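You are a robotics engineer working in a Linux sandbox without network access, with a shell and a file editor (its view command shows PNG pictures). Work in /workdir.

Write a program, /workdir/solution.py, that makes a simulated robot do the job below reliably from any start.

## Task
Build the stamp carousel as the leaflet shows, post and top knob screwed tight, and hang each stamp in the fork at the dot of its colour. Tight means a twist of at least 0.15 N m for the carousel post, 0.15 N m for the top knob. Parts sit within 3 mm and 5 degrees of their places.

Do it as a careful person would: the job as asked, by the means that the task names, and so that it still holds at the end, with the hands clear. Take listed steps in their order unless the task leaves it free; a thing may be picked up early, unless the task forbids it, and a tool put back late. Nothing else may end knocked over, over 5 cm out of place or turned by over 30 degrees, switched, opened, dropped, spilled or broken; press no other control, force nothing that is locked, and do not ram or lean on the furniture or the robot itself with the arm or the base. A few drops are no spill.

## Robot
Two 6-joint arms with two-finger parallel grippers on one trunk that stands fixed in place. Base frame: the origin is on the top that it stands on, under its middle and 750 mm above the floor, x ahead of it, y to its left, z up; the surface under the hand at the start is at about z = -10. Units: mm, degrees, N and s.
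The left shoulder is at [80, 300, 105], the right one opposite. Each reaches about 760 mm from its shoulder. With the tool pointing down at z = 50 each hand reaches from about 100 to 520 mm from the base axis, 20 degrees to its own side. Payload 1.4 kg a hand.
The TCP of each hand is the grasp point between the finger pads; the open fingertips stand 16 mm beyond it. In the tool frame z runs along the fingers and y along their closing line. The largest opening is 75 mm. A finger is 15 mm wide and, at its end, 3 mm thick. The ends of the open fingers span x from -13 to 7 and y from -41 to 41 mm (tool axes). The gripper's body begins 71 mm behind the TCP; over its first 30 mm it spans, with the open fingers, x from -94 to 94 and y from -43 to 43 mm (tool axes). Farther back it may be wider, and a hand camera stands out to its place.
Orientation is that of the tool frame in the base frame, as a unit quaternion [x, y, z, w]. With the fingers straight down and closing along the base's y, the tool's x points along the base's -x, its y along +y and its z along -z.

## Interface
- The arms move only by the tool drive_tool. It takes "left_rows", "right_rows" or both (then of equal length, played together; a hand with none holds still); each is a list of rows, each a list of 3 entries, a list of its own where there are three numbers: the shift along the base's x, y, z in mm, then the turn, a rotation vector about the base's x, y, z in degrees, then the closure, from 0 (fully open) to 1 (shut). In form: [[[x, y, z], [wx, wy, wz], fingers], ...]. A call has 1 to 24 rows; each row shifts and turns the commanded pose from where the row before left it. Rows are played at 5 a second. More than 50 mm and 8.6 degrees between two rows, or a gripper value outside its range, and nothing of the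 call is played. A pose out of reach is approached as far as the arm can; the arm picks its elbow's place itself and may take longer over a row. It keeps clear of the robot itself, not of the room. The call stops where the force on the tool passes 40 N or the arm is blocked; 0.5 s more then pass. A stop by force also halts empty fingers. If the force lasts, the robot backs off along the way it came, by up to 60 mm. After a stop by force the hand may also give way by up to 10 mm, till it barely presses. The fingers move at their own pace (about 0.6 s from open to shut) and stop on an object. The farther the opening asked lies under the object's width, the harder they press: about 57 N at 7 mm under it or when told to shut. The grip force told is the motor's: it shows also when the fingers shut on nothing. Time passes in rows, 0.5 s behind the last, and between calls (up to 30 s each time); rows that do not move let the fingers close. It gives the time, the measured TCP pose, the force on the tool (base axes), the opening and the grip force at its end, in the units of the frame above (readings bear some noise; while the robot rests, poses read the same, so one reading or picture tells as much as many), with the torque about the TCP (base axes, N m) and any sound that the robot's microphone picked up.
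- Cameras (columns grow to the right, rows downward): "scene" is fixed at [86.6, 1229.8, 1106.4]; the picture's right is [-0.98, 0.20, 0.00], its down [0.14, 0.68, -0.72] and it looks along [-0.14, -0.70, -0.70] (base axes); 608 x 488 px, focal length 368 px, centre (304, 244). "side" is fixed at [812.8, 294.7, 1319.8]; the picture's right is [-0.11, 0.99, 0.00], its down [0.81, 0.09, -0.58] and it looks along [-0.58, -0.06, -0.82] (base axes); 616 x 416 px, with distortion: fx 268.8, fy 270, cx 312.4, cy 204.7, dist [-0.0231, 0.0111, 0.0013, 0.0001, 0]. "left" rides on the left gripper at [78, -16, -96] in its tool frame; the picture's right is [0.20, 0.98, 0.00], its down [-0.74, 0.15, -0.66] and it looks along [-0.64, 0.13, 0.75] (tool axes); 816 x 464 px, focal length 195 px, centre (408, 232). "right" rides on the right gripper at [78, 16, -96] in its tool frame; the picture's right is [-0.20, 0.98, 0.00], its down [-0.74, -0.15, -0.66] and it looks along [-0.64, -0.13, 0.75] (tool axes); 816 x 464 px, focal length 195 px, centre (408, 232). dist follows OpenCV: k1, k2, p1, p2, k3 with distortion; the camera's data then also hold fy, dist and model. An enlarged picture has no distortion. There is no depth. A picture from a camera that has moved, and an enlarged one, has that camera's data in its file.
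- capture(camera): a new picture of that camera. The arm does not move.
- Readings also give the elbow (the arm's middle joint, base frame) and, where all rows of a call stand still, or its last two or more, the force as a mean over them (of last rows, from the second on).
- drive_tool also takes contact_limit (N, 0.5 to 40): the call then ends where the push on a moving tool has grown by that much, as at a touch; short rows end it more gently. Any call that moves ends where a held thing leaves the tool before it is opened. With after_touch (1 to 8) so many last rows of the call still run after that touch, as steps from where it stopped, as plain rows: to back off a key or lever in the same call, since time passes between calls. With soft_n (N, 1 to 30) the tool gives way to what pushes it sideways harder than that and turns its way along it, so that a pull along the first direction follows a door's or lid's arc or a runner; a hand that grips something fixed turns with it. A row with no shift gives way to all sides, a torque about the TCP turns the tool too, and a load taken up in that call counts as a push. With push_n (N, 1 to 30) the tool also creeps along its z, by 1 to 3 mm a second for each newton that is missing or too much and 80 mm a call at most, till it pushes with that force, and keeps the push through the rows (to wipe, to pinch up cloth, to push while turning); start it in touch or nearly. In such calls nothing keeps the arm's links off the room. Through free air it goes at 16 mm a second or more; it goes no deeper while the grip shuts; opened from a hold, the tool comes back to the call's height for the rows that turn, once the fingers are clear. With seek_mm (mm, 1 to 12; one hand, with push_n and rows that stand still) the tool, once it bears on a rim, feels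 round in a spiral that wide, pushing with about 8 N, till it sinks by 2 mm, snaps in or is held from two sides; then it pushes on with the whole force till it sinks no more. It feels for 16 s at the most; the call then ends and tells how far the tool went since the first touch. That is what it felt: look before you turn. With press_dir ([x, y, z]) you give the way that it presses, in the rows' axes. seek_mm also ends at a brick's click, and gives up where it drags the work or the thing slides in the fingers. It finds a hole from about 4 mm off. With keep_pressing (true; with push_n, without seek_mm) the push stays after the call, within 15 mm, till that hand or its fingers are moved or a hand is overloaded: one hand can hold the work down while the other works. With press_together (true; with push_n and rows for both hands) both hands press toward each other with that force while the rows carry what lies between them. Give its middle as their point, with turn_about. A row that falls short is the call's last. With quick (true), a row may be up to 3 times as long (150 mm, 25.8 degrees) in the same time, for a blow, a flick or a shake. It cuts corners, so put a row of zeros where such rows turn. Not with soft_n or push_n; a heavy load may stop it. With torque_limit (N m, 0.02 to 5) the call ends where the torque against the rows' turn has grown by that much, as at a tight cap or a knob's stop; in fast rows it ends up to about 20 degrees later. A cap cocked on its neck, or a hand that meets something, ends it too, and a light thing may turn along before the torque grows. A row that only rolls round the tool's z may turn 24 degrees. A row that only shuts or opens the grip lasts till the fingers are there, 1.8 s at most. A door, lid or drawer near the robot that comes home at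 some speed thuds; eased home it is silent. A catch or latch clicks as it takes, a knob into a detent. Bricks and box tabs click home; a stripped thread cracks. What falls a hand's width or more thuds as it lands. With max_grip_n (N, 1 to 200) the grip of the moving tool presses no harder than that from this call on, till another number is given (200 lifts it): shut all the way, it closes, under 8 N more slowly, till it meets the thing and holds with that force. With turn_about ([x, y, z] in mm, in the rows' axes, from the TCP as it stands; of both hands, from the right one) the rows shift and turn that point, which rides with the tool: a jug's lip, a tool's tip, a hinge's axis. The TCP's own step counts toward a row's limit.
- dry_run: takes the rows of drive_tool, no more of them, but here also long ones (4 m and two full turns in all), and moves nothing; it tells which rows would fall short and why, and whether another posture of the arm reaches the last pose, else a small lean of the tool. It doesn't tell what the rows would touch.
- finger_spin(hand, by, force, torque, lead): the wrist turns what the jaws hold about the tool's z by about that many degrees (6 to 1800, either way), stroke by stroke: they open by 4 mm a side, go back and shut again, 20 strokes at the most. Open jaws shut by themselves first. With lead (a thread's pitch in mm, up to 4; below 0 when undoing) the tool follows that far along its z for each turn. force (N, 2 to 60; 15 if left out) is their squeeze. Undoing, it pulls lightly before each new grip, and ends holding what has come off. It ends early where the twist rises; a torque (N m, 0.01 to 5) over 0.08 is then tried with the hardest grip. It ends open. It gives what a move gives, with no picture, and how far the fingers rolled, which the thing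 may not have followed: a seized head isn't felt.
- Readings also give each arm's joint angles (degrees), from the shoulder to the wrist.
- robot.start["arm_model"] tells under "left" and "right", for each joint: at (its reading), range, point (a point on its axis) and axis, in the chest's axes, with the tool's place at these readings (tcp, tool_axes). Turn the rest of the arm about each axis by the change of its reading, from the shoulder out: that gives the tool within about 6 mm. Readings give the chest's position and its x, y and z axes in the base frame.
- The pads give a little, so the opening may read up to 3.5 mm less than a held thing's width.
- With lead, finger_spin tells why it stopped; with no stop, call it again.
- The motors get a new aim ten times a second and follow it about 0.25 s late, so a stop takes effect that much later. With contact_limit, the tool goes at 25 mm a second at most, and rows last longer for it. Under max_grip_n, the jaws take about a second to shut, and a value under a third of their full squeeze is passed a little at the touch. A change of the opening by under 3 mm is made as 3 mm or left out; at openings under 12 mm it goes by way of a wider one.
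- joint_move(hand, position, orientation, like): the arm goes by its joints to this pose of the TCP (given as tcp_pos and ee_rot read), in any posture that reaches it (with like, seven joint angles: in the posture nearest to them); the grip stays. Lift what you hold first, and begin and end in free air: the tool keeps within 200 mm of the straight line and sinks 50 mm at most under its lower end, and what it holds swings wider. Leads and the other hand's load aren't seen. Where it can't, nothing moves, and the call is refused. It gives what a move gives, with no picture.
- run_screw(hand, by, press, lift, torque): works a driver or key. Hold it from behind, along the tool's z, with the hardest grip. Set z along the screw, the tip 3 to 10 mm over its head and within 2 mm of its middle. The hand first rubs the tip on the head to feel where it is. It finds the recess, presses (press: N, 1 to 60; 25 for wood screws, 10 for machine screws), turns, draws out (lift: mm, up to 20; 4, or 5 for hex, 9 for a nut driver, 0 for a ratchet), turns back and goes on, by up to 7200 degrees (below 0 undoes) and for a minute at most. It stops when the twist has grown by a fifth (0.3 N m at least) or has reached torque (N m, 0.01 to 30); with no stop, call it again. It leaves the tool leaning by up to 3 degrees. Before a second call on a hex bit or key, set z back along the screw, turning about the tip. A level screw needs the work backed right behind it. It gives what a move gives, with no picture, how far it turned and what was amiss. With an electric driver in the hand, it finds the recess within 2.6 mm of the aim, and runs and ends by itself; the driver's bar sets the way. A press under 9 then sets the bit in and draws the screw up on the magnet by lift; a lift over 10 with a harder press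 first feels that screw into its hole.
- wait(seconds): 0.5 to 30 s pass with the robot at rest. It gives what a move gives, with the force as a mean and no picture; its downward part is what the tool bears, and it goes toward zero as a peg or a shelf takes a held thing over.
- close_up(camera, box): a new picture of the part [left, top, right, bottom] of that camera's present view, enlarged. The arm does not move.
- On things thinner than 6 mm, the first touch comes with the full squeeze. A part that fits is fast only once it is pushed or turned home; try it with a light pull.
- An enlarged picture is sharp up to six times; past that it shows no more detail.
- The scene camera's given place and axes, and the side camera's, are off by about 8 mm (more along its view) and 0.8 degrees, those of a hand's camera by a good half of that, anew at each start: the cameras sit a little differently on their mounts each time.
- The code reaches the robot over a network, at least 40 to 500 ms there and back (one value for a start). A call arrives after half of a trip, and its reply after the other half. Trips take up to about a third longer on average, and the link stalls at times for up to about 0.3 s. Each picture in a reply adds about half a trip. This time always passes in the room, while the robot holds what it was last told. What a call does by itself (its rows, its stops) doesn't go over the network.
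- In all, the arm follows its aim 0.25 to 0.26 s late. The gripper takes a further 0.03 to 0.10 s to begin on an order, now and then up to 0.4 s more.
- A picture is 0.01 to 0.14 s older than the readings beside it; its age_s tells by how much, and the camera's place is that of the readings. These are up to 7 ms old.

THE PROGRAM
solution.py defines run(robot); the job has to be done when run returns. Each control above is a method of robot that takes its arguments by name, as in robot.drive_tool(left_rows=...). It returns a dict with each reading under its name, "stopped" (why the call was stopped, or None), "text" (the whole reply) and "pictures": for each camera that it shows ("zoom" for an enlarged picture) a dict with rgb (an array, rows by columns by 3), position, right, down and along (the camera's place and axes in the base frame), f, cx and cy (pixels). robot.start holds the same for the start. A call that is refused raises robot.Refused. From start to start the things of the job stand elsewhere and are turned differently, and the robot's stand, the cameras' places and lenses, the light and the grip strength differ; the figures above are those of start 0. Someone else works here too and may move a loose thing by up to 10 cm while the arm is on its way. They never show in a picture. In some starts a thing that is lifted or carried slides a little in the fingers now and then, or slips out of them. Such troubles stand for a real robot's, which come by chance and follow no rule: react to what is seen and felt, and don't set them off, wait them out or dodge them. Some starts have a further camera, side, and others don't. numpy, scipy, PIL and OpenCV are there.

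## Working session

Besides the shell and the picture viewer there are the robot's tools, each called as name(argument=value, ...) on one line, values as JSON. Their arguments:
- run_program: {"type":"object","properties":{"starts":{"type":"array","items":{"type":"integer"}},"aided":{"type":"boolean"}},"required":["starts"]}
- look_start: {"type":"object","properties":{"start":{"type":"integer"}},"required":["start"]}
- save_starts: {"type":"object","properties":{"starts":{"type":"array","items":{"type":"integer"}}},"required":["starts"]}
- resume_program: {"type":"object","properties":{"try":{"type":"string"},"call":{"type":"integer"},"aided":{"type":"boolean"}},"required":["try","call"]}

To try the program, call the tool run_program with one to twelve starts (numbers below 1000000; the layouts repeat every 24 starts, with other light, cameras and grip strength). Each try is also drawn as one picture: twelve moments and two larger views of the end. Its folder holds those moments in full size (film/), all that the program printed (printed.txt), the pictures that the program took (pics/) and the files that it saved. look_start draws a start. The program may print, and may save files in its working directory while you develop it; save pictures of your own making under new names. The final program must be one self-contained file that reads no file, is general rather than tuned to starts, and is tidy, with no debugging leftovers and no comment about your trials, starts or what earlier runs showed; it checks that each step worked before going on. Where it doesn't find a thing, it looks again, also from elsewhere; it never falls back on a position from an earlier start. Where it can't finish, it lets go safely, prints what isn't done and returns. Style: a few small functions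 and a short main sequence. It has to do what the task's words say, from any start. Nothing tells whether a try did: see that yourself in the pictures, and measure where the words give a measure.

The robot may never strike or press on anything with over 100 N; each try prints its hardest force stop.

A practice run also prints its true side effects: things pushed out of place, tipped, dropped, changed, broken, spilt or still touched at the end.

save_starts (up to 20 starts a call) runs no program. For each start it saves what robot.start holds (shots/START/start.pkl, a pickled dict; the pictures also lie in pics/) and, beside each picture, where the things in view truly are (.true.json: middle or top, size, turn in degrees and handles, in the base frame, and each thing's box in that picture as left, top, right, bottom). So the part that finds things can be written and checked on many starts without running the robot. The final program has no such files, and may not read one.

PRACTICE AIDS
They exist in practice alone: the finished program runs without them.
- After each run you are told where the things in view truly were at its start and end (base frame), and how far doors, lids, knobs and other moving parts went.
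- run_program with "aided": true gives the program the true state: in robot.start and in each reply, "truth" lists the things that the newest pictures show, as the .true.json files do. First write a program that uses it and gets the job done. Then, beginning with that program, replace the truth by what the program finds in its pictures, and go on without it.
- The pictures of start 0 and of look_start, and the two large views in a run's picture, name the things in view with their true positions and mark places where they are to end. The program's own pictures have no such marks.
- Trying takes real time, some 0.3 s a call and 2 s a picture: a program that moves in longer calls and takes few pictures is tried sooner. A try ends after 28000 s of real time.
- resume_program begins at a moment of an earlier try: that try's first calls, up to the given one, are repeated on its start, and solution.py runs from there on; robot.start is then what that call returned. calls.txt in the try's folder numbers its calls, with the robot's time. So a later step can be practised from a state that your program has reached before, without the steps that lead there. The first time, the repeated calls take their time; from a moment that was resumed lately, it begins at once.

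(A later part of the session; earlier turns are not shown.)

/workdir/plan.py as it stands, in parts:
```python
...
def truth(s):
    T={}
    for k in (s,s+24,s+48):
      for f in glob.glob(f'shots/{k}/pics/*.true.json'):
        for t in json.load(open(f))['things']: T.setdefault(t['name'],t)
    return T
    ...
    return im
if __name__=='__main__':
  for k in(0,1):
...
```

```bash
cd /workdir && python3 - <<'E'
import json,glob
seen=set()
for f in glob.glob('shots/*/pics/*.true.json'):
    for t in json.load(open(f))['things']:
        if t['name'] not in seen or 'size' not in t: seen.add(t['name']); print(f,t)
E
sed -i "s/for t in json.load(open(f))\['things'\]: T.setdefault/for t in json.load(open(f))['things']:\n          if 'size' in t: T.setdefault/" plan.py; python3 plan.py
```

```text
shots/3/pics/000_side.true.json {'name': 'carousel foot', 'centre': [395.0, 155.0, 8.0], 'size': [120.0, 120.0, 28.0], 'yaw': 43.0, 'tilt': 0, 'foot_top_z': [-6.0, 22.0], 'box': [260, 79, 273, 86]}
shots/3/pics/000_side.true.json {'name': 'brass collar', 'centre': [455.0, 247.0, 0.0], 'size': [24.0, 24.0, 11.0], 'yaw': -110.0, 'tilt': 0, 'foot_top_z': [-6.0, 5.0]}
shots/3/pics/000_side.true.json {'name': 'red urgent stamp', 'centre': [237.0, -94.0, 32.0], 'size': [40.0, 23.0, 60.0], 'yaw': -125.0, 'tilt': 0, 'foot_top_z': [2.0, 62.0]}
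shots/3/pics/000_side.true.json {'name': 'blue copy stamp', 'centre': [284.0, 76.0, 29.0], 'size': [40.0, 23.0, 60.0], 'yaw': -156.0, 'tilt': 16, 'foot_top_z': [-6.0, 64.0]}
shots/3/pics/000_side.true.json {'name': 'green paid stamp', 'centre': [285.0, -130.0, 32.0], 'size': [40.0, 23.0, 60.0], 'yaw': -107.0, 'tilt': 0, 'foot_top_z': [2.0, 62.0], 'box': [290, 85, 294, 92]}
shots/3/pics/000_side.true.json {'name': 'yellow draft stamp', 'centre': [209.0, 71.0, 32.0], 'size': [40.0, 23.0, 60.0], 'yaw': -132.0, 'tilt': 0, 'foot_top_z': [2.0, 62.0]}
shots/3/pics/000_side.true.json {'name': 'purple filed stamp', 'centre': [166.0, -61.0, 29.0], 'size': [40.0, 23.0, 60.0], 'yaw': -164.0, 'tilt': 17, 'foot_top_z': [-6.0, 65.0]}
shots/3/pics/000_side.true.json {'name': 'white sent stamp', 'centre': [330.0, -64.0, 32.0], 'size': [40.0, 23.0, 60.0], 'yaw': -55.0, 'tilt': 0, 'foot_top_z': [2.0, 62.0]}
shots/3/pics/000_side.true.json {'name': 'orange void stamp', 'centre': [131.0, 54.0, 30.0], 'size': [40.0, 23.0, 60.0], 'yaw': -21.0, 'tilt': 21, 'foot_top_z': [-6.0, 66.0]}
shots/3/pics/000_side.true.json {'name': 'black checked stamp', 'centre': [290.0, 13.0, 32.0], 'size': [40.0, 23.0, 60.0], 'yaw': 57.0, 'tilt': 0, 'foot_top_z': [2.0, 62.0]}
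shots/3/pics/000_side.true.json {'name': 'stamp wheel', 'centre': [624.0, 292.0, 12.0], 'size': [177.0, 177.0, 19.0], 'yaw': -134.0, 'tilt': 0, 'foot_top_z': [2.0, 21.0], 'box': [250, 64, 267, 73]}
shots/3/pics/000_side.true.json {'name': 'nylon spacer', 'centre': [447.0, 499.0, -1.0], 'size': [22.0, 22.0, 9.0], 'yaw': -162.0, 'tilt': 0, 'foot_top_z': [-6.0, 4.0]}
shots/3/pics/000_side.true.json {'name': 'carousel post', 'centre': [611.0, 154.0, 53.0], 'size': [26.0, 26.0, 101.0], 'yaw': -134.0, 'tilt': 0, 'foot_top_z': [2.0, 104.0]}
shots/3/pics/000_side.true.json {'name': 'top knob', 'centre': [403.0, 554.0, 7.0], 'size': [30.0, 30.0, 25.0], 'yaw': -179.0, 'tilt': 0, 'foot_top_z': [-6.0, 19.0]}
shots/3/pics/000_side.true.json {'name': 'carousel parts board', 'centre': [593.0, 297.0, 4.0], 'size': [230.0, 270.0, 19.0], 'yaw': -134.0, 'tilt': 0, 'foot_top_z': [-6.0, 13.0], 'box': [242, 61, 274, 81]}
shots/3/pics/000_side.true.json {'name': 'stamp board', 'centre': [251.0, -17.0, -2.0], 'size': [150.0, 250.0, 8.0], 'yaw': -132.0, 'tilt': 0, 'foot_top_z': [-6.0, 2.0], 'box': [265, 85, 295, 102]}
shots/39/pics/000_side.true.json {'name': 'carousel leaflet', 'centre': [513.0, -27.0, 131.0], 'size': [420.0, 193.0, 265.0], 'yaw': -139.0, 'tilt': 0, 'foot_top_z': [-2.0, 264.0], 'box': [106, 139, 206, 216]}
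shots/33/pics/000_side.true.json {'name': 'brown postal box left bottom flap', 'centre': [430.0, 352.0, -150.0], 'handles': [[393.0, 360.0, -149.0]], 'moves': 'turns', 'axis': [-0.77, -0.63, 0.03], 'pivot': [455.0, 322.0, -150.0], 'now': 0.0, 'shut_open': [90.0, 0.0], 'box': [163, 260, 198, 274]}
shots/33/pics/000_scene.true.json {'name': 'brown postal box left bottom flap', 'centre': [430.0, 352.0, -150.0], 'handles': [[393.0, 360.0, -149.0]], 'moves': 'turns', 'axis': [-0.77, -0.63, 0.03], 'pivot': [455.0, 322.0, -150.0], 'now': 0.0, 'shut_open': [90.0, 0.0]}
shots/33/pics/000_right.true.json {'name': 'brown postal box left bottom flap', 'centre': [430.0, 352.0, -150.0], 'handles': [[393.0, 360.0, -149.0]], 'moves': 'turns', 'axis': [-0.77, -0.63, 0.03], 'pivot': [455.0, 322.0, -150.0], 'now': 0.0, 'shut_open': [90.0, 0.0]}
shots/33/pics/000_left.true.json {'name': 'brown postal box left bottom flap', 'centre': [430.0, 352.0, -150.0], 'handles': [[393.0, 360.0, -149.0]], 'moves': 'turns', 'axis': [-0.77, -0.63, 0.03], 'pivot': [455.0, 322.0, -150.0], 'now': 0.0, 'shut_open': [90.0, 0.0]}
shots/5/pics/000_side.true.json {'name': 'red tape gun', 'centre': [306.0, -378.0, -130.0], 'size': [307.0, 125.0, 58.0], 'yaw': 3.0, 'tilt': 0, 'foot_top_z': [-159.0, -101.0], 'handles': [[213.0, -399.0, -130.0]], 'box': [255, 247, 262, 252]}
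shots/24/pics/000_side.true.json {'name': 'brown postal box front bottom flap', 'centre': [319.0, 390.0, -156.0], 'handles': [[327.0, 436.0, -156.0]], 'moves': 'turns', 'axis': [0.76, 0.65, 0.0], 'pivot': [344.0, 361.0, -156.0], 'now': 0.0, 'shut_open': [90.0, 0.0], 'box': [99, 148, 121, 154]}
shots/24/pics/000_scene.true.json {'name': 'brown postal box front bottom flap', 'centre': [319.0, 390.0, -156.0], 'handles': [[327.0, 436.0, -156.0]], 'moves': 'turns', 'axis': [0.76, 0.65, 0.0], 'pivot': [344.0, 361.0, -156.0], 'now': 0.0, 'shut_open': [90.0, 0.0]}
shots/24/pics/000_right.true.json {'name': 'brown postal box front bottom flap', 'centre': [319.0, 390.0, -156.0], 'handles': [[327.0, 436.0, -156.0]], 'moves': 'turns', 'axis': [0.76, 0.65, 0.0], 'pivot': [344.0, 361.0, -156.0], 'now': 0.0, 'shut_open': [90.0, 0.0]}
shots/24/pics/000_left.true.json {'name': 'brown postal box front bottom flap', 'centre': [319.0, 390.0, -156.0], 'handles': [[327.0, 436.0, -156.0]], 'moves': 'turns', 'axis': [0.76, 0.65, 0.0], 'pivot': [344.0, 361.0, -156.0], 'now': 0.0, 'shut_open': [90.0, 0.0]}
shots/32/pics/000_side.true.json {'name': 'brown postal box left bottom flap', 'centre': [303.0, 399.0, -156.0], 'handles': [[264.0, 402.0, -155.0]], 'moves': 'turns', 'axis': [-0.68, -0.73, 0.03], 'pivot': [331.0, 373.0, -156.0], 'now': 0.0, 'shut_open': [90.0, 0.0]}
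shots/32/pics/000_side.true.json {'name': 'brown postal box front bottom flap', 'centre': [276.0, 376.0, -162.0], 'handles': [[278.0, 422.0, -162.0]], 'moves': 'turns', 'axis': [0.68, 0.74, 0.0], 'pivot': [304.0, 350.0, -162.0], 'now': 0.0, 'shut_open': [90.0, 0.0]}
shots/32/pics/000_side.true.json {'name': 'red drawing pin box', 'centre': [423.0, 526.0, -142.0], 'size': [44.0, 60.0, 28.0], 'yaw': -133.0, 'tilt': 0, 'foot_top_z': [-156.0, -128.0]}
shots/32/pics/000_scene.true.json {'name': 'brown postal box left bottom flap', 'centre': [303.0, 399.0, -156.0], 'handles': [[264.0, 402.0, -155.0]], 'moves': 'turns', 'axis': [-0.68, -0.73, 0.03], 'pivot': [331.0, 373.0, -156.0], 'now': 0.0, 'shut_open': [90.0, 0.0], 'box': [140, 313, 179, 327]}
shots/32/pics/000_scene.true.json {'name': 'brown postal box front bottom flap', 'centre': [276.0, 376.0, -162.0], 'handles': [[278.0, 422.0, -162.0]], 'moves': 'turns', 'axis': [0.68, 0.74, 0.0], 'pivot': [304.0, 350.0, -162.0], 'now': 0.0, 'shut_open': [90.0, 0.0], 'box': [140, 311, 196, 329]}
shots/32/pics/000_right.true.json {'name': 'brown postal box left bottom flap', 'centre': [303.0, 399.0, -156.0], 'handles': [[264.0, 402.0, -155.0]], 'moves': 'turns', 'axis': [-0.68, -0.73, 0.03], 'pivot': [331.0, 373.0, -156.0], 'now': 0.0, 'shut_open': [90.0, 0.0]}
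shots/32/pics/000_right.true.json {'name': 'brown postal box front bottom flap', 'centre': [276.0, 376.0, -162.0], 'handles': [[278.0, 422.0, -162.0]], 'moves': 'turns', 'axis': [0.68, 0.74, 0.0], 'pivot': [304.0, 350.0, -162.0], 'now': 0.0, 'shut_open': [90.0, 0.0]}
shots/32/pics/000_left.true.json {'name': 'brown postal box left bottom flap', 'centre': [303.0, 399.0, -156.0], 'handles': [[264.0, 402.0, -155.0]], 'moves': 'turns', 'axis': [-0.68, -0.73, 0.03], 'pivot': [331.0, 373.0, -156.0], 'now': 0.0, 'shut_open': [90.0, 0.0]}
shots/32/pics/000_left.true.json {'name': 'brown postal box front bottom flap', 'centre': [276.0, 376.0, -162.0], 'handles': [[278.0, 422.0, -162.0]], 'moves': 'turns', 'axis': [0.68, 0.74, 0.0], 'pivot': [304.0, 350.0, -162.0], 'now': 0.0, 'shut_open': [90.0, 0.0]}
```

View /workdir/pics/plan0.png

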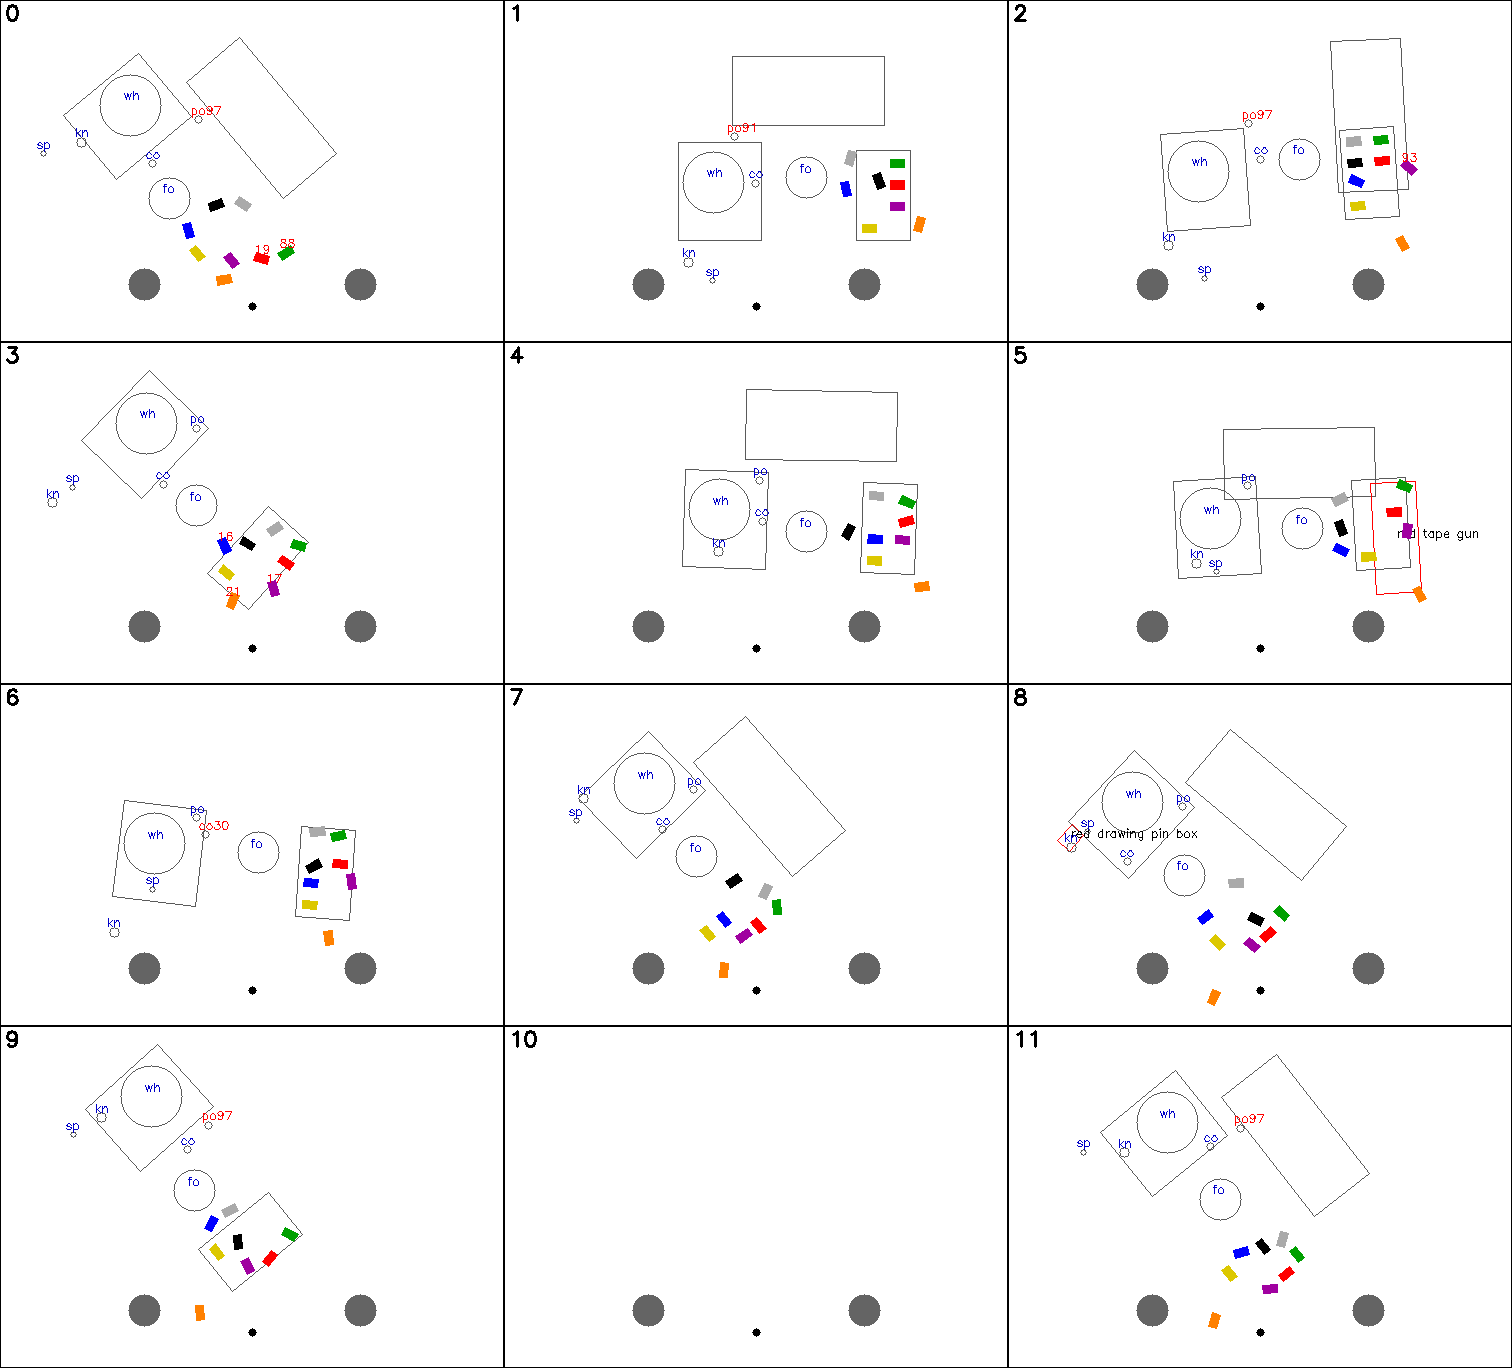

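View /workdir/pics/plan1.png

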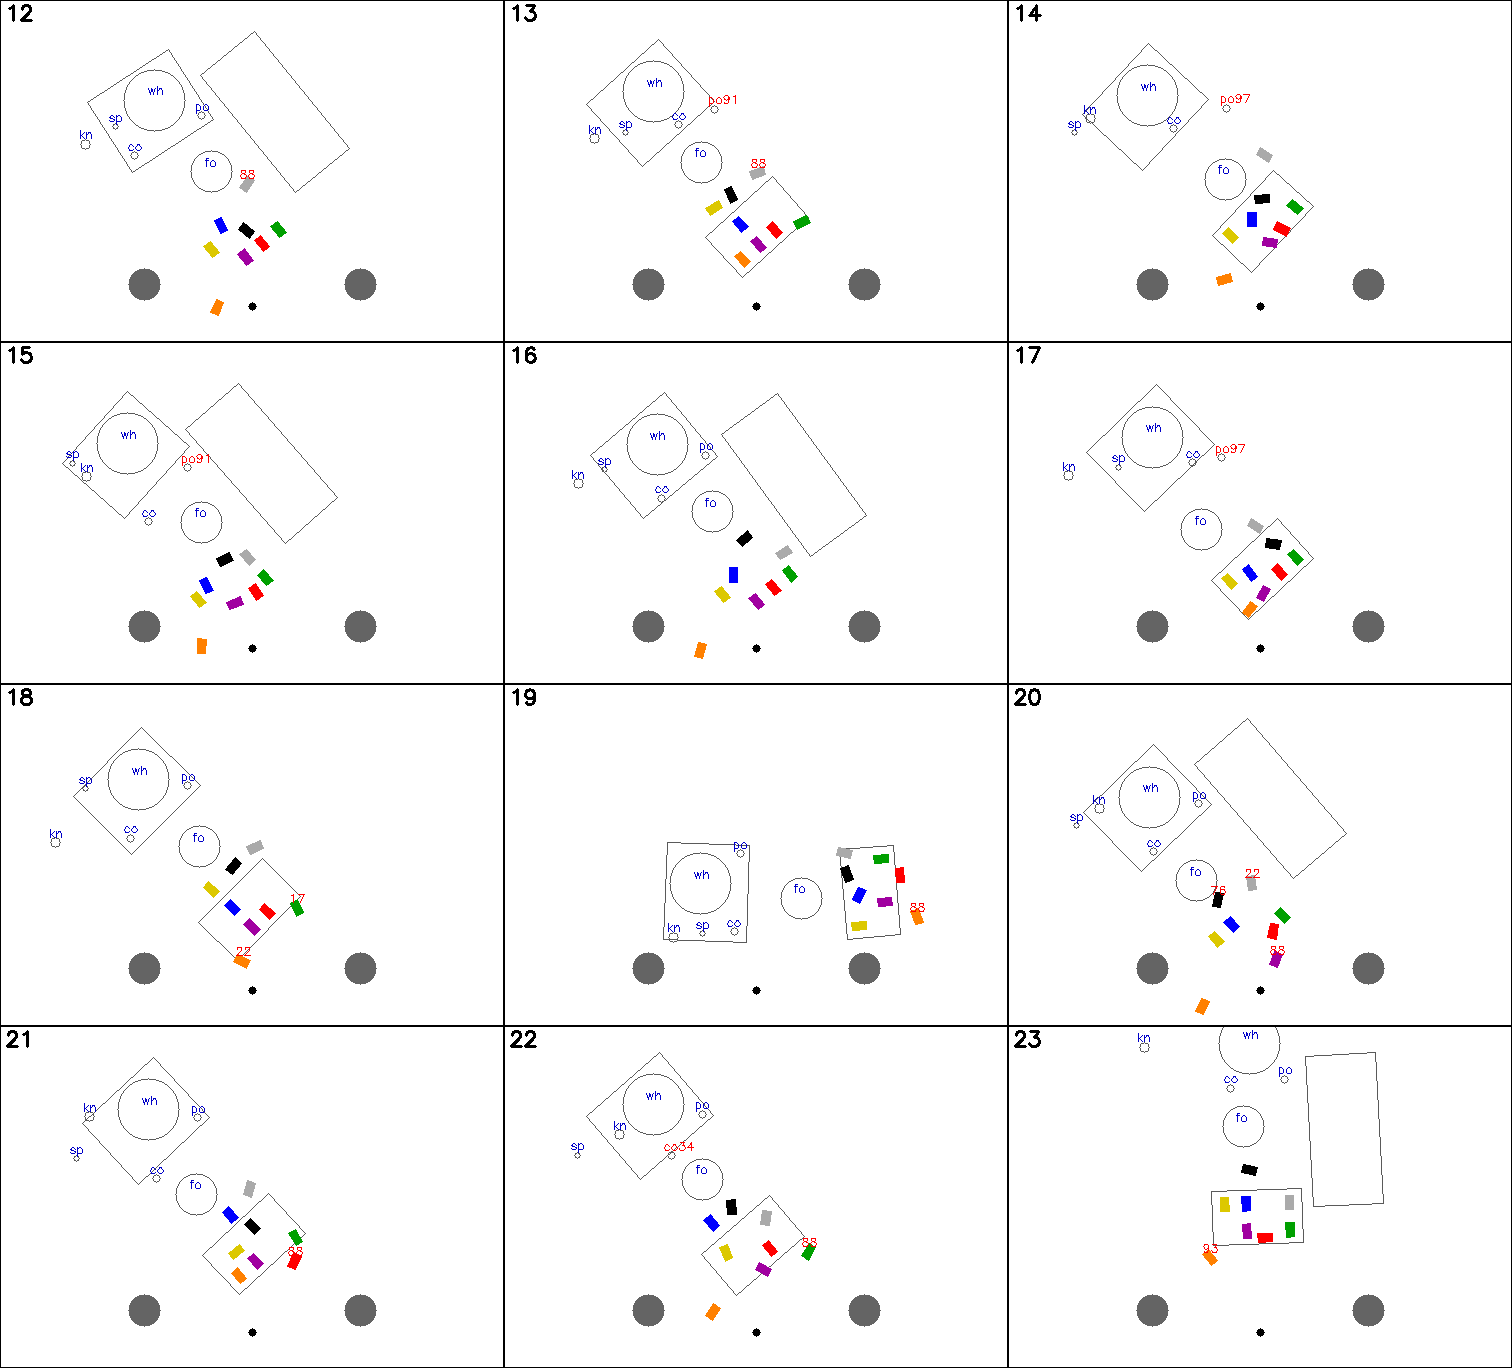

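```bash
cd /workdir && python3 - <<'E'
import json,glob,pickle
for s in range(40):
    T={}
    for f in glob.glob(f'shots/{s}/pics/*.true.json'):
        for t in json.load(open(f))['things']: T[t['name']]=t
    if not T: continue
    d=pickle.load(open(f'shots/{s}/start.pkl','rb'))
    g=lambda n:([int(x) for x in T[n]['centre']],int(T[n]['yaw'])) if n in T else None
    print(s,'foot',g('carousel foot'),'wh',g('stamp wheel'),'leaf',g('carousel leaflet'),'L',[int(x) for x in d['left_tcp_pos']],'R',[int(x) for x in d['right_tcp_pos']], d['pictures']['left']['f'], 'dist' in d['pictures']['left'], 'dist' in d['pictures']['scene'])
E
cat > solution.py <<'E'
import numpy as np
def run(robot):
    r=robot.close_up(camera='scene',box=[62,169,195,288]); print(r['text'])
    r=robot.close_up(camera='left',box=[340,200,480,310])
    r=robot.close_up(camera='left',box=[260,0,450,120])
    r=robot.drive_tool(left_rows=[[[-5,-8,12],[0,0,-5.5],0]]*12); print(r['text']); print(r.keys(), r['pictures'].keys())
    r=robot.capture(camera='left')
    r=robot.drive_tool(left_rows=[[[0,0,0],[-2.0,-1.5,1],0]]*12)
    r=robot.capture(camera='left')
    r=robot.close_up(camera='scene',box=[62,169,195,288])
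E
```

```text
0 foot ([300, 230, 4], -134) wh ([558, 337, 8], -140) leaf ([522, -26, 123], -140) L [397, 293, 117] R [302, -242, 179] 195.4 False False
1 foot ([357, -140, 11], -115) wh ([344, 118, 14], -90) leaf None L [397, 293, 112] R [398, -293, 121] 195.4 False False
2 foot ([408, -111, 6], 75) wh ([374, 170, 10], -86) leaf None L [397, 293, 112] R [397, -293, 120] 195.4 False False
3 foot ([395, 155, 8], 43) wh ([624, 292, 12], -134) leaf None L [397, 292, 120] R [305, -294, 124] 195.4 False False
4 foot ([323, -141, 9], -111) wh ([384, 102, 13], -92) leaf ([617, -182, 128], -91) L [397, 293, 112] R [397, -292, 121] 195.4 False False
5 foot ([332, -119, 10], -91) wh ([360, 138, 14], -87) leaf None L [396, 293, 112] R [397, -294, 120] 195.4 False False
6 foot ([381, -17, 14], 46) wh ([407, 271, 17], -97) leaf None L [397, 293, 112] R [398, -292, 120] 195.4 False False
7 foot ([370, 164, 5], 63) wh ([573, 310, 8], -136) leaf ([537, -37, 123], -139) L [397, 292, 123] R [302, -242, 180] 195.4 False False
8 foot ([319, 211, 5], 168) wh ([520, 353, 9], -133) leaf ([514, -16, 124], -130) L [397, 292, 124] R [309, -293, 179] 195.4 False False
9 foot ([393, 160, 5], -148) wh ([653, 278, 9], -138) leaf None L [398, 292, 116] R [305, -294, 124] 195.4 False False
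11 foot ([369, 111, 7], 88) wh ([581, 258, 11], -141) leaf ([546, -98, 126], -142) L [397, 293, 132] R [310, -294, 180] 195.4 False False
12 foot ([373, 113, 10], -59) wh ([572, 270, 13], -147) leaf ([539, -63, 128], -141) L [397, 293, 129] R [309, -293, 181] 195.4 False False
13 foot ([400, 151, 14], -143) wh ([595, 285, 17], -138) leaf None L [397, 293, 114] R [306, -293, 123] 195.4 False False
14 foot ([352, 97, 8], -43) wh ([585, 313, 11], -133) leaf None L [397, 292, 114] R [306, -294, 123] 195.4 False False
15 foot ([350, 141, 13], -53) wh ([567, 346, 17], -132) leaf ([513, -27, 132], -139) L [397, 293, 131] R [301, -240, 180] 195.4 False False
16 foot ([378, 122, 9], -134) wh ([564, 275, 12], -140) leaf ([480, -106, 127], -144) L [397, 292, 138] R [309, -294, 290] 195.4 False False
17 foot ([328, 163, 13], 36) wh ([586, 298, 17], -136) leaf None L [397, 293, 111] R [306, -293, 122] 195.4 False False
18 foot ([398, 145, 11], -131) wh ([584, 315, 14], -135) leaf None L [398, 293, 117] R [305, -294, 123] 195.4 False False
19 foot ([255, -125, 6], 123) wh ([296, 155, 9], -92) leaf None L [397, 292, 112] R [398, -294, 120] 195.4 False False
20 foot ([304, 177, 9], 140) wh ([536, 307, 12], -136) leaf ([531, -29, 127], -139) L [398, 293, 123] R [303, -242, 180] 195.4 False False
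21 foot ([383, 155, 13], -128) wh ([617, 288, 17], -137) leaf None L [398, 293, 116] R [305, -293, 124] 195.4 False False
22 foot ([425, 148, 4], 130) wh ([631, 286, 8], -139) leaf None L [397, 293, 124] R [306, -293, 123] 195.4 False False
23 foot ([570, 47, 13], 178) wh ([801, 29, 17], -174) leaf ([562, -235, 132], -177) L [398, 293, 138] R [310, -294, 179] 195.4 False False
24 foot ([300, 230, 11], -134) wh ([558, 337, 15], -140) leaf None L [397, 293, 117] R [302, -242, 179] 195.4 False False
25 foot ([357, -140, 10], -115) wh ([344, 118, 13], -90) leaf ([597, -146, 128], -90) L [397, 293, 112] R [397, -294, 121] 195.4 False False
26 foot ([467, -69, 13], -15) wh ([749, -35, 17], -176) leaf ([529, -304, 132], -177) L [397, 293, 106] R [387, -216, 116] 195.4 False False
27 foot ([395, 155, 11], 43) wh ([624, 292, 15], -134) leaf None L [397, 292, 120] R [305, -294, 124] 195.4 False False
28 foot ([569, -47, 6], 159) wh ([812, -108, 10], 178) leaf ([528, -341, 125], 179) L [397, 293, 112] R [387, -219, 121] 195.4 False False
29 foot ([233, -124, 13], -91) wh ([260, 134, 17], -87) leaf ([513, -110, 132], -89) L [396, 293, 112] R [397, -293, 120] 195.4 False False
30 foot ([381, -17, 12], 46) wh ([407, 271, 15], -97) leaf None L [397, 293, 111] R [398, -292, 120] 195.4 False False
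31 foot ([370, 164, 7], 63) wh ([573, 310, 11], -136) leaf ([537, -37, 126], -139) L [398, 292, 123] R [302, -241, 180] 195.4 False False
32 foot ([319, 211, 5], 168) wh ([520, 353, 8], -133) leaf ([514, -16, 124], -130) L [397, 292, 123] R [309, -293, 179] 195.4 False False
33 foot ([393, 160, 11], -148) wh ([653, 278, 14], -138) leaf None L [397, 292, 116] R [305, -294, 124] 195.4 False False
35 foot ([369, 111, 9], 88) wh ([581, 258, 12], -141) leaf ([546, -98, 127], -142) L [397, 293, 132] R [310, -294, 180] 195.4 False False
36 foot ([373, 113, 12], -59) wh ([572, 270, 16], -147) leaf ([539, -63, 131], -141) L [397, 293, 129] R [309, -293, 181] 195.4 False False
37 foot ([400, 151, 11], -143) wh ([595, 285, 14], -138) leaf None L [397, 293, 114] R [306, -293, 123] 195.4 False False
38 foot ([352, 97, 8], -43) wh ([585, 313, 11], -133) leaf None L [397, 292, 114] R [306, -294, 123] 195.4 False False
39 foot ([350, 141, 12], -53) wh ([567, 346, 16], -132) leaf ([513, -27, 131], -139) L [398, 293, 131] R [300, -239, 180] 195.4 False False
```

run_program(starts=[0], aided=true)

```text
start 0: the program ran to its end; ended at 7 s after 8 calls; force stops 0; side effects: none; picture: runs/003_start0/film.png
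truly, at the start (base frame, mm): carousel foot middle [300.0, 230.0, 4.0], turned -134.0 degrees; brass collar middle [396.0, 276.0, -4.0], turned 67.0 degrees; red urgent stamp middle [132.0, -27.0, 26.0], turned -108.0 degrees; blue copy stamp middle [209.0, 176.0, 20.0], turned 16.0 degrees; green paid stamp middle [147.0, -95.0, 1.0], turned 121.0 degrees; yellow draft stamp middle [145.0, 152.0, 28.0], turned -140.0 degrees; purple filed stamp middle [126.0, 57.0, 28.0], turned -140.0 degrees; white sent stamp middle [284.0, 25.0, 28.0], turned -124.0 degrees; orange void stamp middle [73.0, 77.0, 28.0], turned -80.0 degrees; black checked stamp middle [280.0, 99.0, 20.0], turned -71.0 degrees; stamp wheel middle [558.0, 337.0, 8.0], turned -140.0 degrees; nylon spacer middle [423.0, 578.0, -5.0], turned -167.0 degrees; carousel post middle [517.0, 150.0, -1.0], turned 77.0 degrees; top knob middle [455.0, 474.0, 3.0], turned 128.0 degrees; carousel parts board middle [527.0, 346.0, 0.0], turned -140.0 degrees; carousel leaflet middle [522.0, -26.0, 123.0], turned -140.0 degrees
truly, at the end (base frame, mm): carousel foot middle [300.0, 230.0, 4.0], turned -134.0 degrees; brass collar middle [396.0, 276.0, -4.0], turned 67.0 degrees; red urgent stamp middle [132.0, -27.0, 26.0], turned -108.0 degrees; blue copy stamp middle [209.0, 176.0, 20.0], turned 16.0 degrees; green paid stamp middle [147.0, -95.0, 1.0], turned 121.0 degrees; yellow draft stamp middle [145.0, 152.0, 28.0], turned -140.0 degrees; purple filed stamp middle [126.0, 57.0, 28.0], turned -140.0 degrees; white sent stamp middle [284.0, 25.0, 28.0], turned -124.0 degrees; orange void stamp middle [73.0, 77.0, 28.0], turned -80.0 degrees; black checked stamp middle [280.0, 99.0, 20.0], turned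 -71.0 degrees; stamp wheel middle [558.0, 337.0, 8.0], turned -140.0 degrees; nylon spacer middle [423.0, 578.0, -5.0], turned -167.0 degrees; carousel post middle [517.0, 150.0, -1.0], turned 77.0 degrees; top knob middle [455.0, 474.0, 3.0], turned 128.0 degrees; carousel parts board middle [527.0, 346.0, 0.0], turned -140.0 degrees; carousel leaflet middle [522.0, -26.0, 123.0], turned -140.0 degrees
4.10 times; it has an f, cx and cy of its own
clock: 2.8
left_tcp_pos: [379.2, 264.2, 145.8]
left_ee_rot: [0.149, 0.989, -0.008, -0.021]
left_wrist_force: [-0.6, -0.8, -5.0]
left_wrist_torque: [-0.08, -0.05, 0.11]
left_finger_gap: 75.0
left_finger_force: 0.1
left_joint angles: [7.3, 23.4, 0.0, 72.0, 87.0, 89.2, -9.9]
left_elbow: [184.0, 284.0, 347.0]
left hand out of reach, approached as far as the arm can: row 4 (row 4: joint 4 at its end (1 is at the shoulder); short by 9.0 mm and 3.0 degrees)
right_tcp_pos: [302.5, -242.4, 179.1]
right_ee_rot: [-0.003, 0.968, 0.066, 0.243]
right_wrist_force: [0.6, 0.1, 0.6]
right_wrist_torque: [-0.01, -0.01, -0.02]
right_finger_gap: 75.0
right_finger_force: 0.0
right_joint angles: [9.8, -21.1, 0.0, 111.4, 60.6, 87.3, 10.1]
right_elbow: [-14.0, -312.9, 350.9]
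left joints allow a turn about the tool's z of: [110.0, -130.0]
chest position: [0.0, -0.1, 104.9]
chest axes: [[1.0, 0.0, 0.0], [0.0, 1.0, 0.0], [0.0, 0.0, 1.0]]
dict_keys(['stopped', 'text', 'clock', 'left_tcp_pos', 'left_ee_rot', 'left_wrist_force', 'left_wrist_torque', 'left_finger_gap', 'left_finger_force', 'left_joint angles', 'left_elbow', 'left hand out of reach, approached as far as the arm can', 'right_tcp_pos', 'right_ee_rot', 'right_wrist_force', 'right_wrist_torque', 'right_finger_gap', 'right_finger_force', 'right_joint angles', 'right_elbow', "left joints allow a turn about the tool's z of", 'chest position', 'chest axes', 'truth', 'pictures']) dict_keys([])
```

```bash
cd /workdir && ls -R runs/003_start0 | head -60; cat runs/003_start0/calls.txt | cut -c1-200
```

```text
runs/003_start0:
calls.txt
film
film.png
pics
printed.txt
solution.py

runs/003_start0/film:
00_0s.png
01_0s.png
02_0s.png
03_6s.png
04_6s.png
05_6s.png
06_6s.png
07_6s.png
08_6s.png
09_7s.png
10_7s.png
11_7s.png

runs/003_start0/pics:
000_left.json
000_left.png
000_right.json
000_right.png
000_scene.json
000_scene.png
000_side.json
000_side.png
001_zoom.json
001_zoom.png
002_zoom.json
002_zoom.png
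003_zoom.json
003_zoom.png
005_left.json
005_left.png
008_left.json
008_left.png
009_zoom.json
009_zoom.png
1 0.2 s close_up
2 0.6 s close_up
3 1.0 s close_up
4 2.8 s drive_tool
5 3.0 s capture
6 6.4 s drive_tool
7 6.7 s capture
8 7.1 s close_up
```

View /workdir/runs/003_start0/film.png

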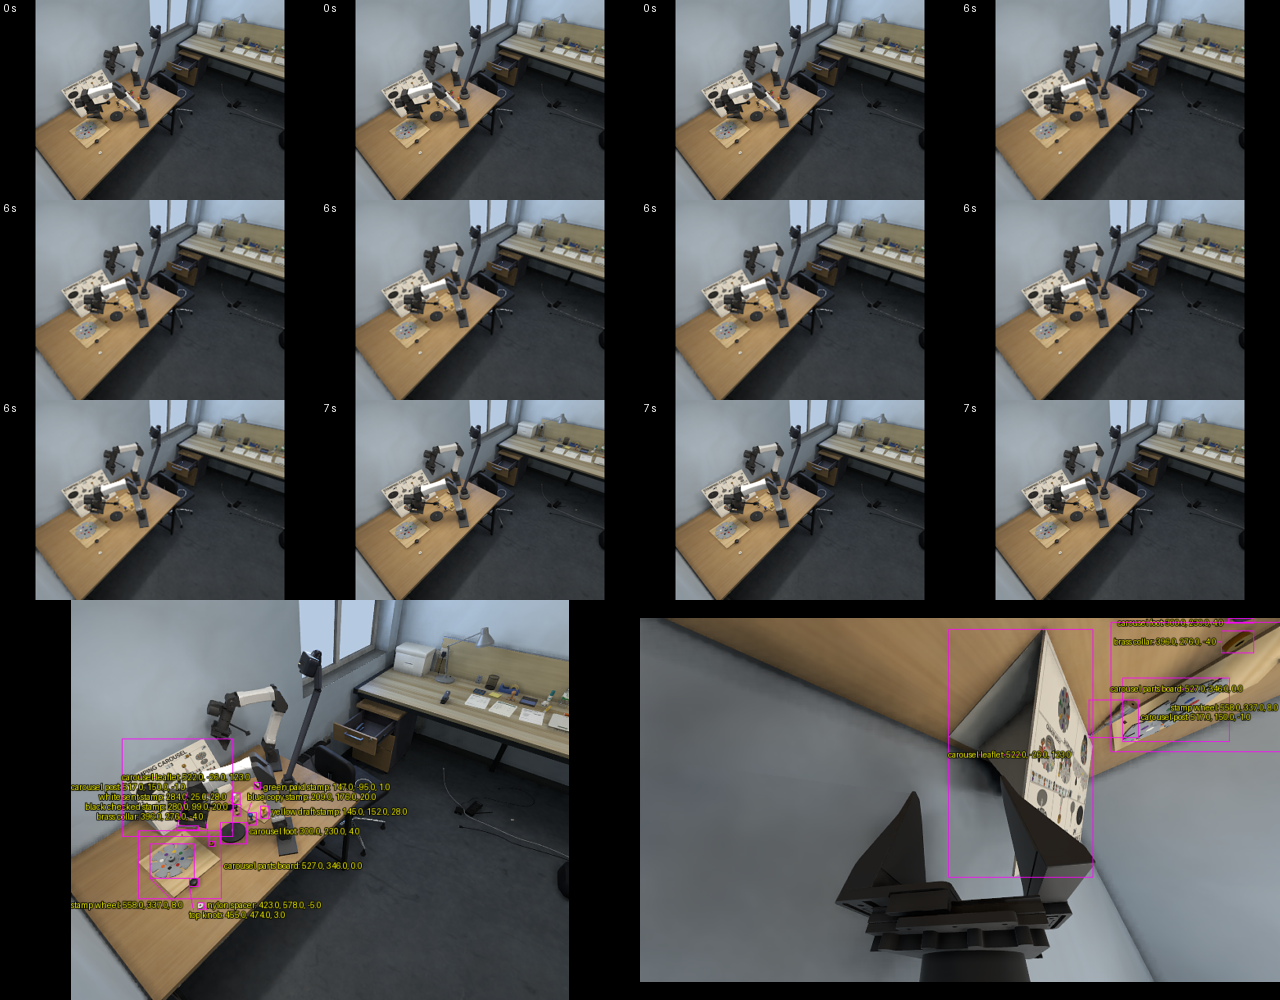

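```bash
cd /workdir && cat > mont.py <<'E'
import sys,cv2,numpy as np
def mont(ims,out,cols=2,w=760,labels=None):
    r=[]
    for i,im in enumerate(ims):
        if isinstance(im,str): lab=im.split('/')[-1]; im=cv2.imread(im)
        else: lab=labels[i] if labels else str(i)
        s=w/max(im.shape[1],im.shape[0]*1.0); im=cv2.resize(im,None,fx=s,fy=s,interpolation=cv2.INTER_AREA if s<1 else cv2.INTER_CUBIC)
        cv2.putText(im,lab,(3,14),0,0.45,(0,255,255),1); r.append(im)
    rows=[]
    for i in range(0,len(r),cols):
        h=max(x.shape[0] for x in r[i:i+cols]); row=np.zeros((h,w*cols+2,3),np.uint8)
        for j,x in enumerate(r[i:i+cols]): row[:x.shape[0],j*w:j*w+x.shape[1]]=x
        rows.append(row)
    cv2.imwrite(out,np.vstack(rows))
if __name__=='__main__':
    mont(sys.argv[4:],sys.argv[1],int(sys.argv[2]),int(sys.argv[3]))
E
cd runs/003_start0/pics; cat 002_zoom.json; python3 -c "
import cv2
for n in ['001','002','003']: print(cv2.imread(n+'_zoom.png').shape)"; python3 /workdir/mont.py /workdir/pics/m.png 2 760 001_zoom.png 002_zoom.png 003_zoom.png 008_left.png
```

```text
{"position": [320.8, 277.3, 215.4], "right": [-0.2101, 0.9777, -0.0098], "down": [0.7457, 0.1668, 0.6451], "along": [0.6323, 0.1284, -0.764], "f": 824.3, "cx": 399.6, "cy": 135.0, "age_s": 0.036}(488, 608, 3)
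(464, 816, 3)
(464, 816, 3)
```

View /workdir/pics/m.png

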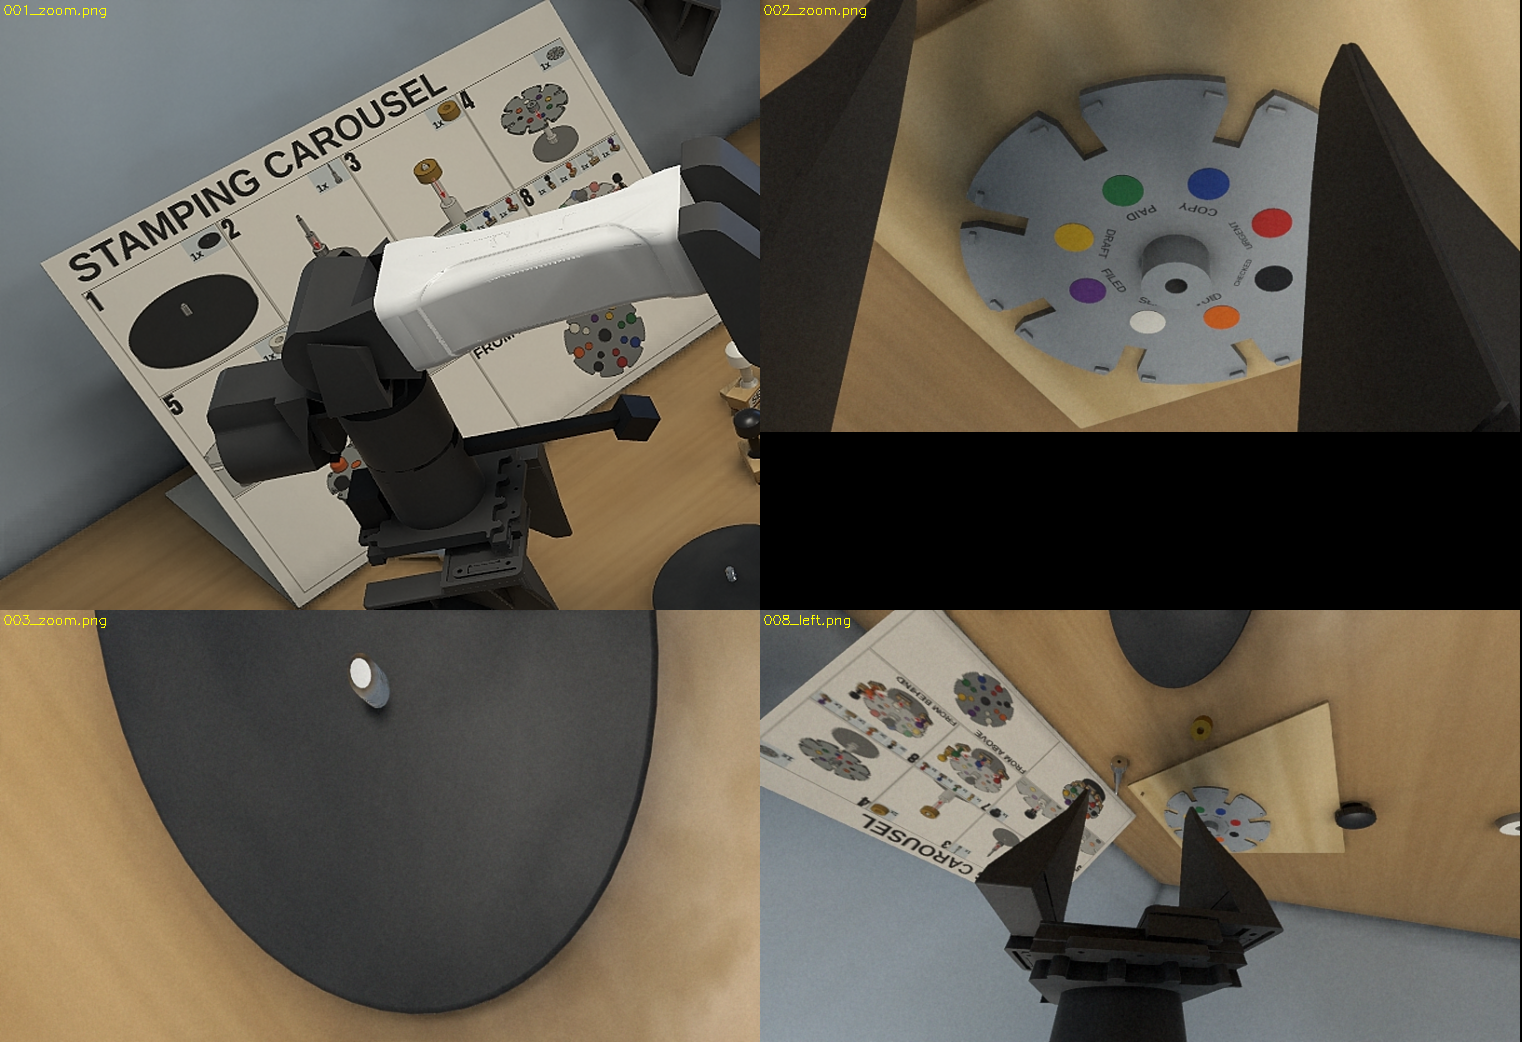

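```bash
mkdir -p /workdir/dev && cd /workdir && cat > dev/kin0.py <<'E'
import numpy as np,pickle
from scipy.spatial.transform import Rotation as Rot
class Chain:
    def __init__(s,m,chest):
        k=[0,1,3,4,5,6]
        s.at=np.array(m['at'])[k]; s.lo,s.hi=np.array(m['range'])[k].T
        s.pt=np.array(m['point'])[k]+chest; s.ax=np.array(m['axis'])[k]; s.ax/=np.linalg.norm(s.ax,axis=1)[:,None]
        s.p=np.array(m['tcp'])+chest; s.R=Rot.from_matrix(np.array(m['tool_axes']).T).as_matrix()
    def fk(s,q):
        R=np.eye(3);t=np.zeros(3);P=[];A=[]
        Rs=Rot.from_rotvec(s.ax*np.radians(q-s.at)[:,None]).as_matrix()
        for i in range(6):
            P.append(R@s.pt[i]+t);A.append(R@s.ax[i])
            t=t+R@(s.pt[i]-Rs[i]@s.pt[i]);R=R@Rs[i]
        return R@s.p+t,R@s.R,np.array(P),np.array(A)
if __name__=='__main__':
    np.set_printoptions(precision=2,suppress=True,linewidth=150)
    for st in (0,1,5):
        d=pickle.load(open(f'shots/{st}/start.pkl','rb'))
        for h in('left','right'):
            c=Chain(d['arm_model'][h],np.array([0,0,105.]))
            p,R,P,A=c.fk(np.array([0,0,90,0,90,0.]))
            print(h,p,R.T.round(3).tolist());print(P.round(1).tolist());print(A.round(3).tolist(), c.lo,c.hi)
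E
python3 dev/kin0.py
```

```text
left [565.29 299.96 384.95] [[-0.0, -0.0, -1.0], [0.0, 1.0, -0.0], [1.0, -0.0, -0.0]]
[[60.0, 300.0, 64.1], [80.0, 300.0, 105.0], [80.0, 300.0, 369.0], [325.0, 300.0, 428.9], [398.9, 300.0, 468.4], [434.2, 300.0, 429.0]]
[[0.0, 0.0, -1.0], [0.0, 1.0, 0.0], [0.0, 1.0, 0.0], [0.0, 1.0, 0.0], [0.0, -0.0, 1.0], [-1.0, 0.0, 0.0]] [-148.  -88.    2.  -88.    2. -118.] [173. 118. 175.  88. 178. 118.]
right [ 565.32 -299.95  385.01] [[0.0, -0.0, -1.0], [0.0, 1.0, -0.0], [1.0, -0.0, 0.0]]
[[60.0, -300.0, 64.1], [80.0, -300.0, 105.0], [80.0, -300.0, 369.1], [325.1, -299.9, 429.0], [399.0, -300.0, 468.5], [434.3, -300.0, 429.0]]
[[0.0, 0.0, 1.0], [-0.0, 1.0, 0.0], [-0.0, 1.0, 0.0], [-0.0, 1.0, 0.0], [0.0, -0.0, -1.0], [1.0, -0.0, 0.0]] [-148.  -88.    2.  -88.    2. -118.] [173. 118. 175.  88. 178. 118.]
left [565.25 299.98 385.02] [[0.0, -0.0, -1.0], [0.0, 1.0, -0.0], [1.0, -0.0, 0.0]]
[[60.0, 300.0, 64.1], [80.0, 300.0, 105.0], [80.0, 300.0, 369.0], [325.0, 300.0, 429.0], [399.0, 300.0, 468.5], [434.3, 300.0, 429.0]]
[[0.0, 0.0, -1.0], [0.0, 1.0, 0.0], [0.0, 1.0, 0.0], [0.0, 1.0, 0.0], [-0.0, -0.0, 1.0], [-1.0, 0.0, -0.0]] [-148.  -88.    2.  -88.    2. -118.] [173. 118. 175.  88. 178. 118.]
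right [ 565.26 -300.07  385.05] [[-0.0, 0.0, -1.0], [0.0, 1.0, 0.0], [1.0, -0.0, -0.0]]
[[60.0, -300.0, 64.1], [80.0, -300.0, 105.0], [80.0, -299.9, 369.0], [325.0, -300.0, 429.0], [399.0, -300.0, 468.6], [434.2, -300.0, 429.0]]
[[0.0, 0.0, 1.0], [0.0, 1.0, 0.0], [0.0, 1.0, -0.0], [0.0, 1.0, -0.0], [-0.0, -0.0, -1.0], [1.0, -0.0, -0.0]] [-148.  -88.    2.  -88.    2. -118.] [173. 118. 175.  88. 178. 118.]
left [565.2  300.01 385.06] [[0.0, -0.0, -1.0], [0.0, 1.0, -0.0], [1.0, -0.0, 0.0]]
[[60.0, 300.0, 64.1], [80.0, 299.9, 105.0], [79.9, 300.0, 369.0], [324.9, 300.0, 429.0], [398.9, 300.0, 468.5], [434.1, 300.0, 429.0]]
[[0.0, 0.0, -1.0], [0.0, 1.0, 0.0], [0.0, 1.0, 0.0], [0.0, 1.0, 0.0], [-0.0, -0.0, 1.0], [-1.0, 0.0, -0.0]] [-148.  -88.    2.  -88.    2. -118.] [173. 118. 175.  88. 178. 118.]
right [ 565.34 -299.99  385.11] [[0.0, -0.0, -1.0], [-0.0, 1.0, -0.0], [1.0, 0.0, 0.0]]
[[60.0, -300.0, 64.1], [80.0, -300.0, 105.0], [80.0, -300.0, 369.0], [325.0, -299.9, 429.1], [399.0, -299.9, 468.6], [434.3, -300.0, 429.0]]
[[0.0, 0.0, 1.0], [-0.0, 1.0, 0.0], [-0.0, 1.0, 0.0], [-0.0, 1.0, 0.0], [-0.0, -0.0, -1.0], [1.0, 0.0, -0.0]] [-148.  -88.    2.  -88.    2. -118.] [173. 118. 175.  88. 178. 118.]
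```

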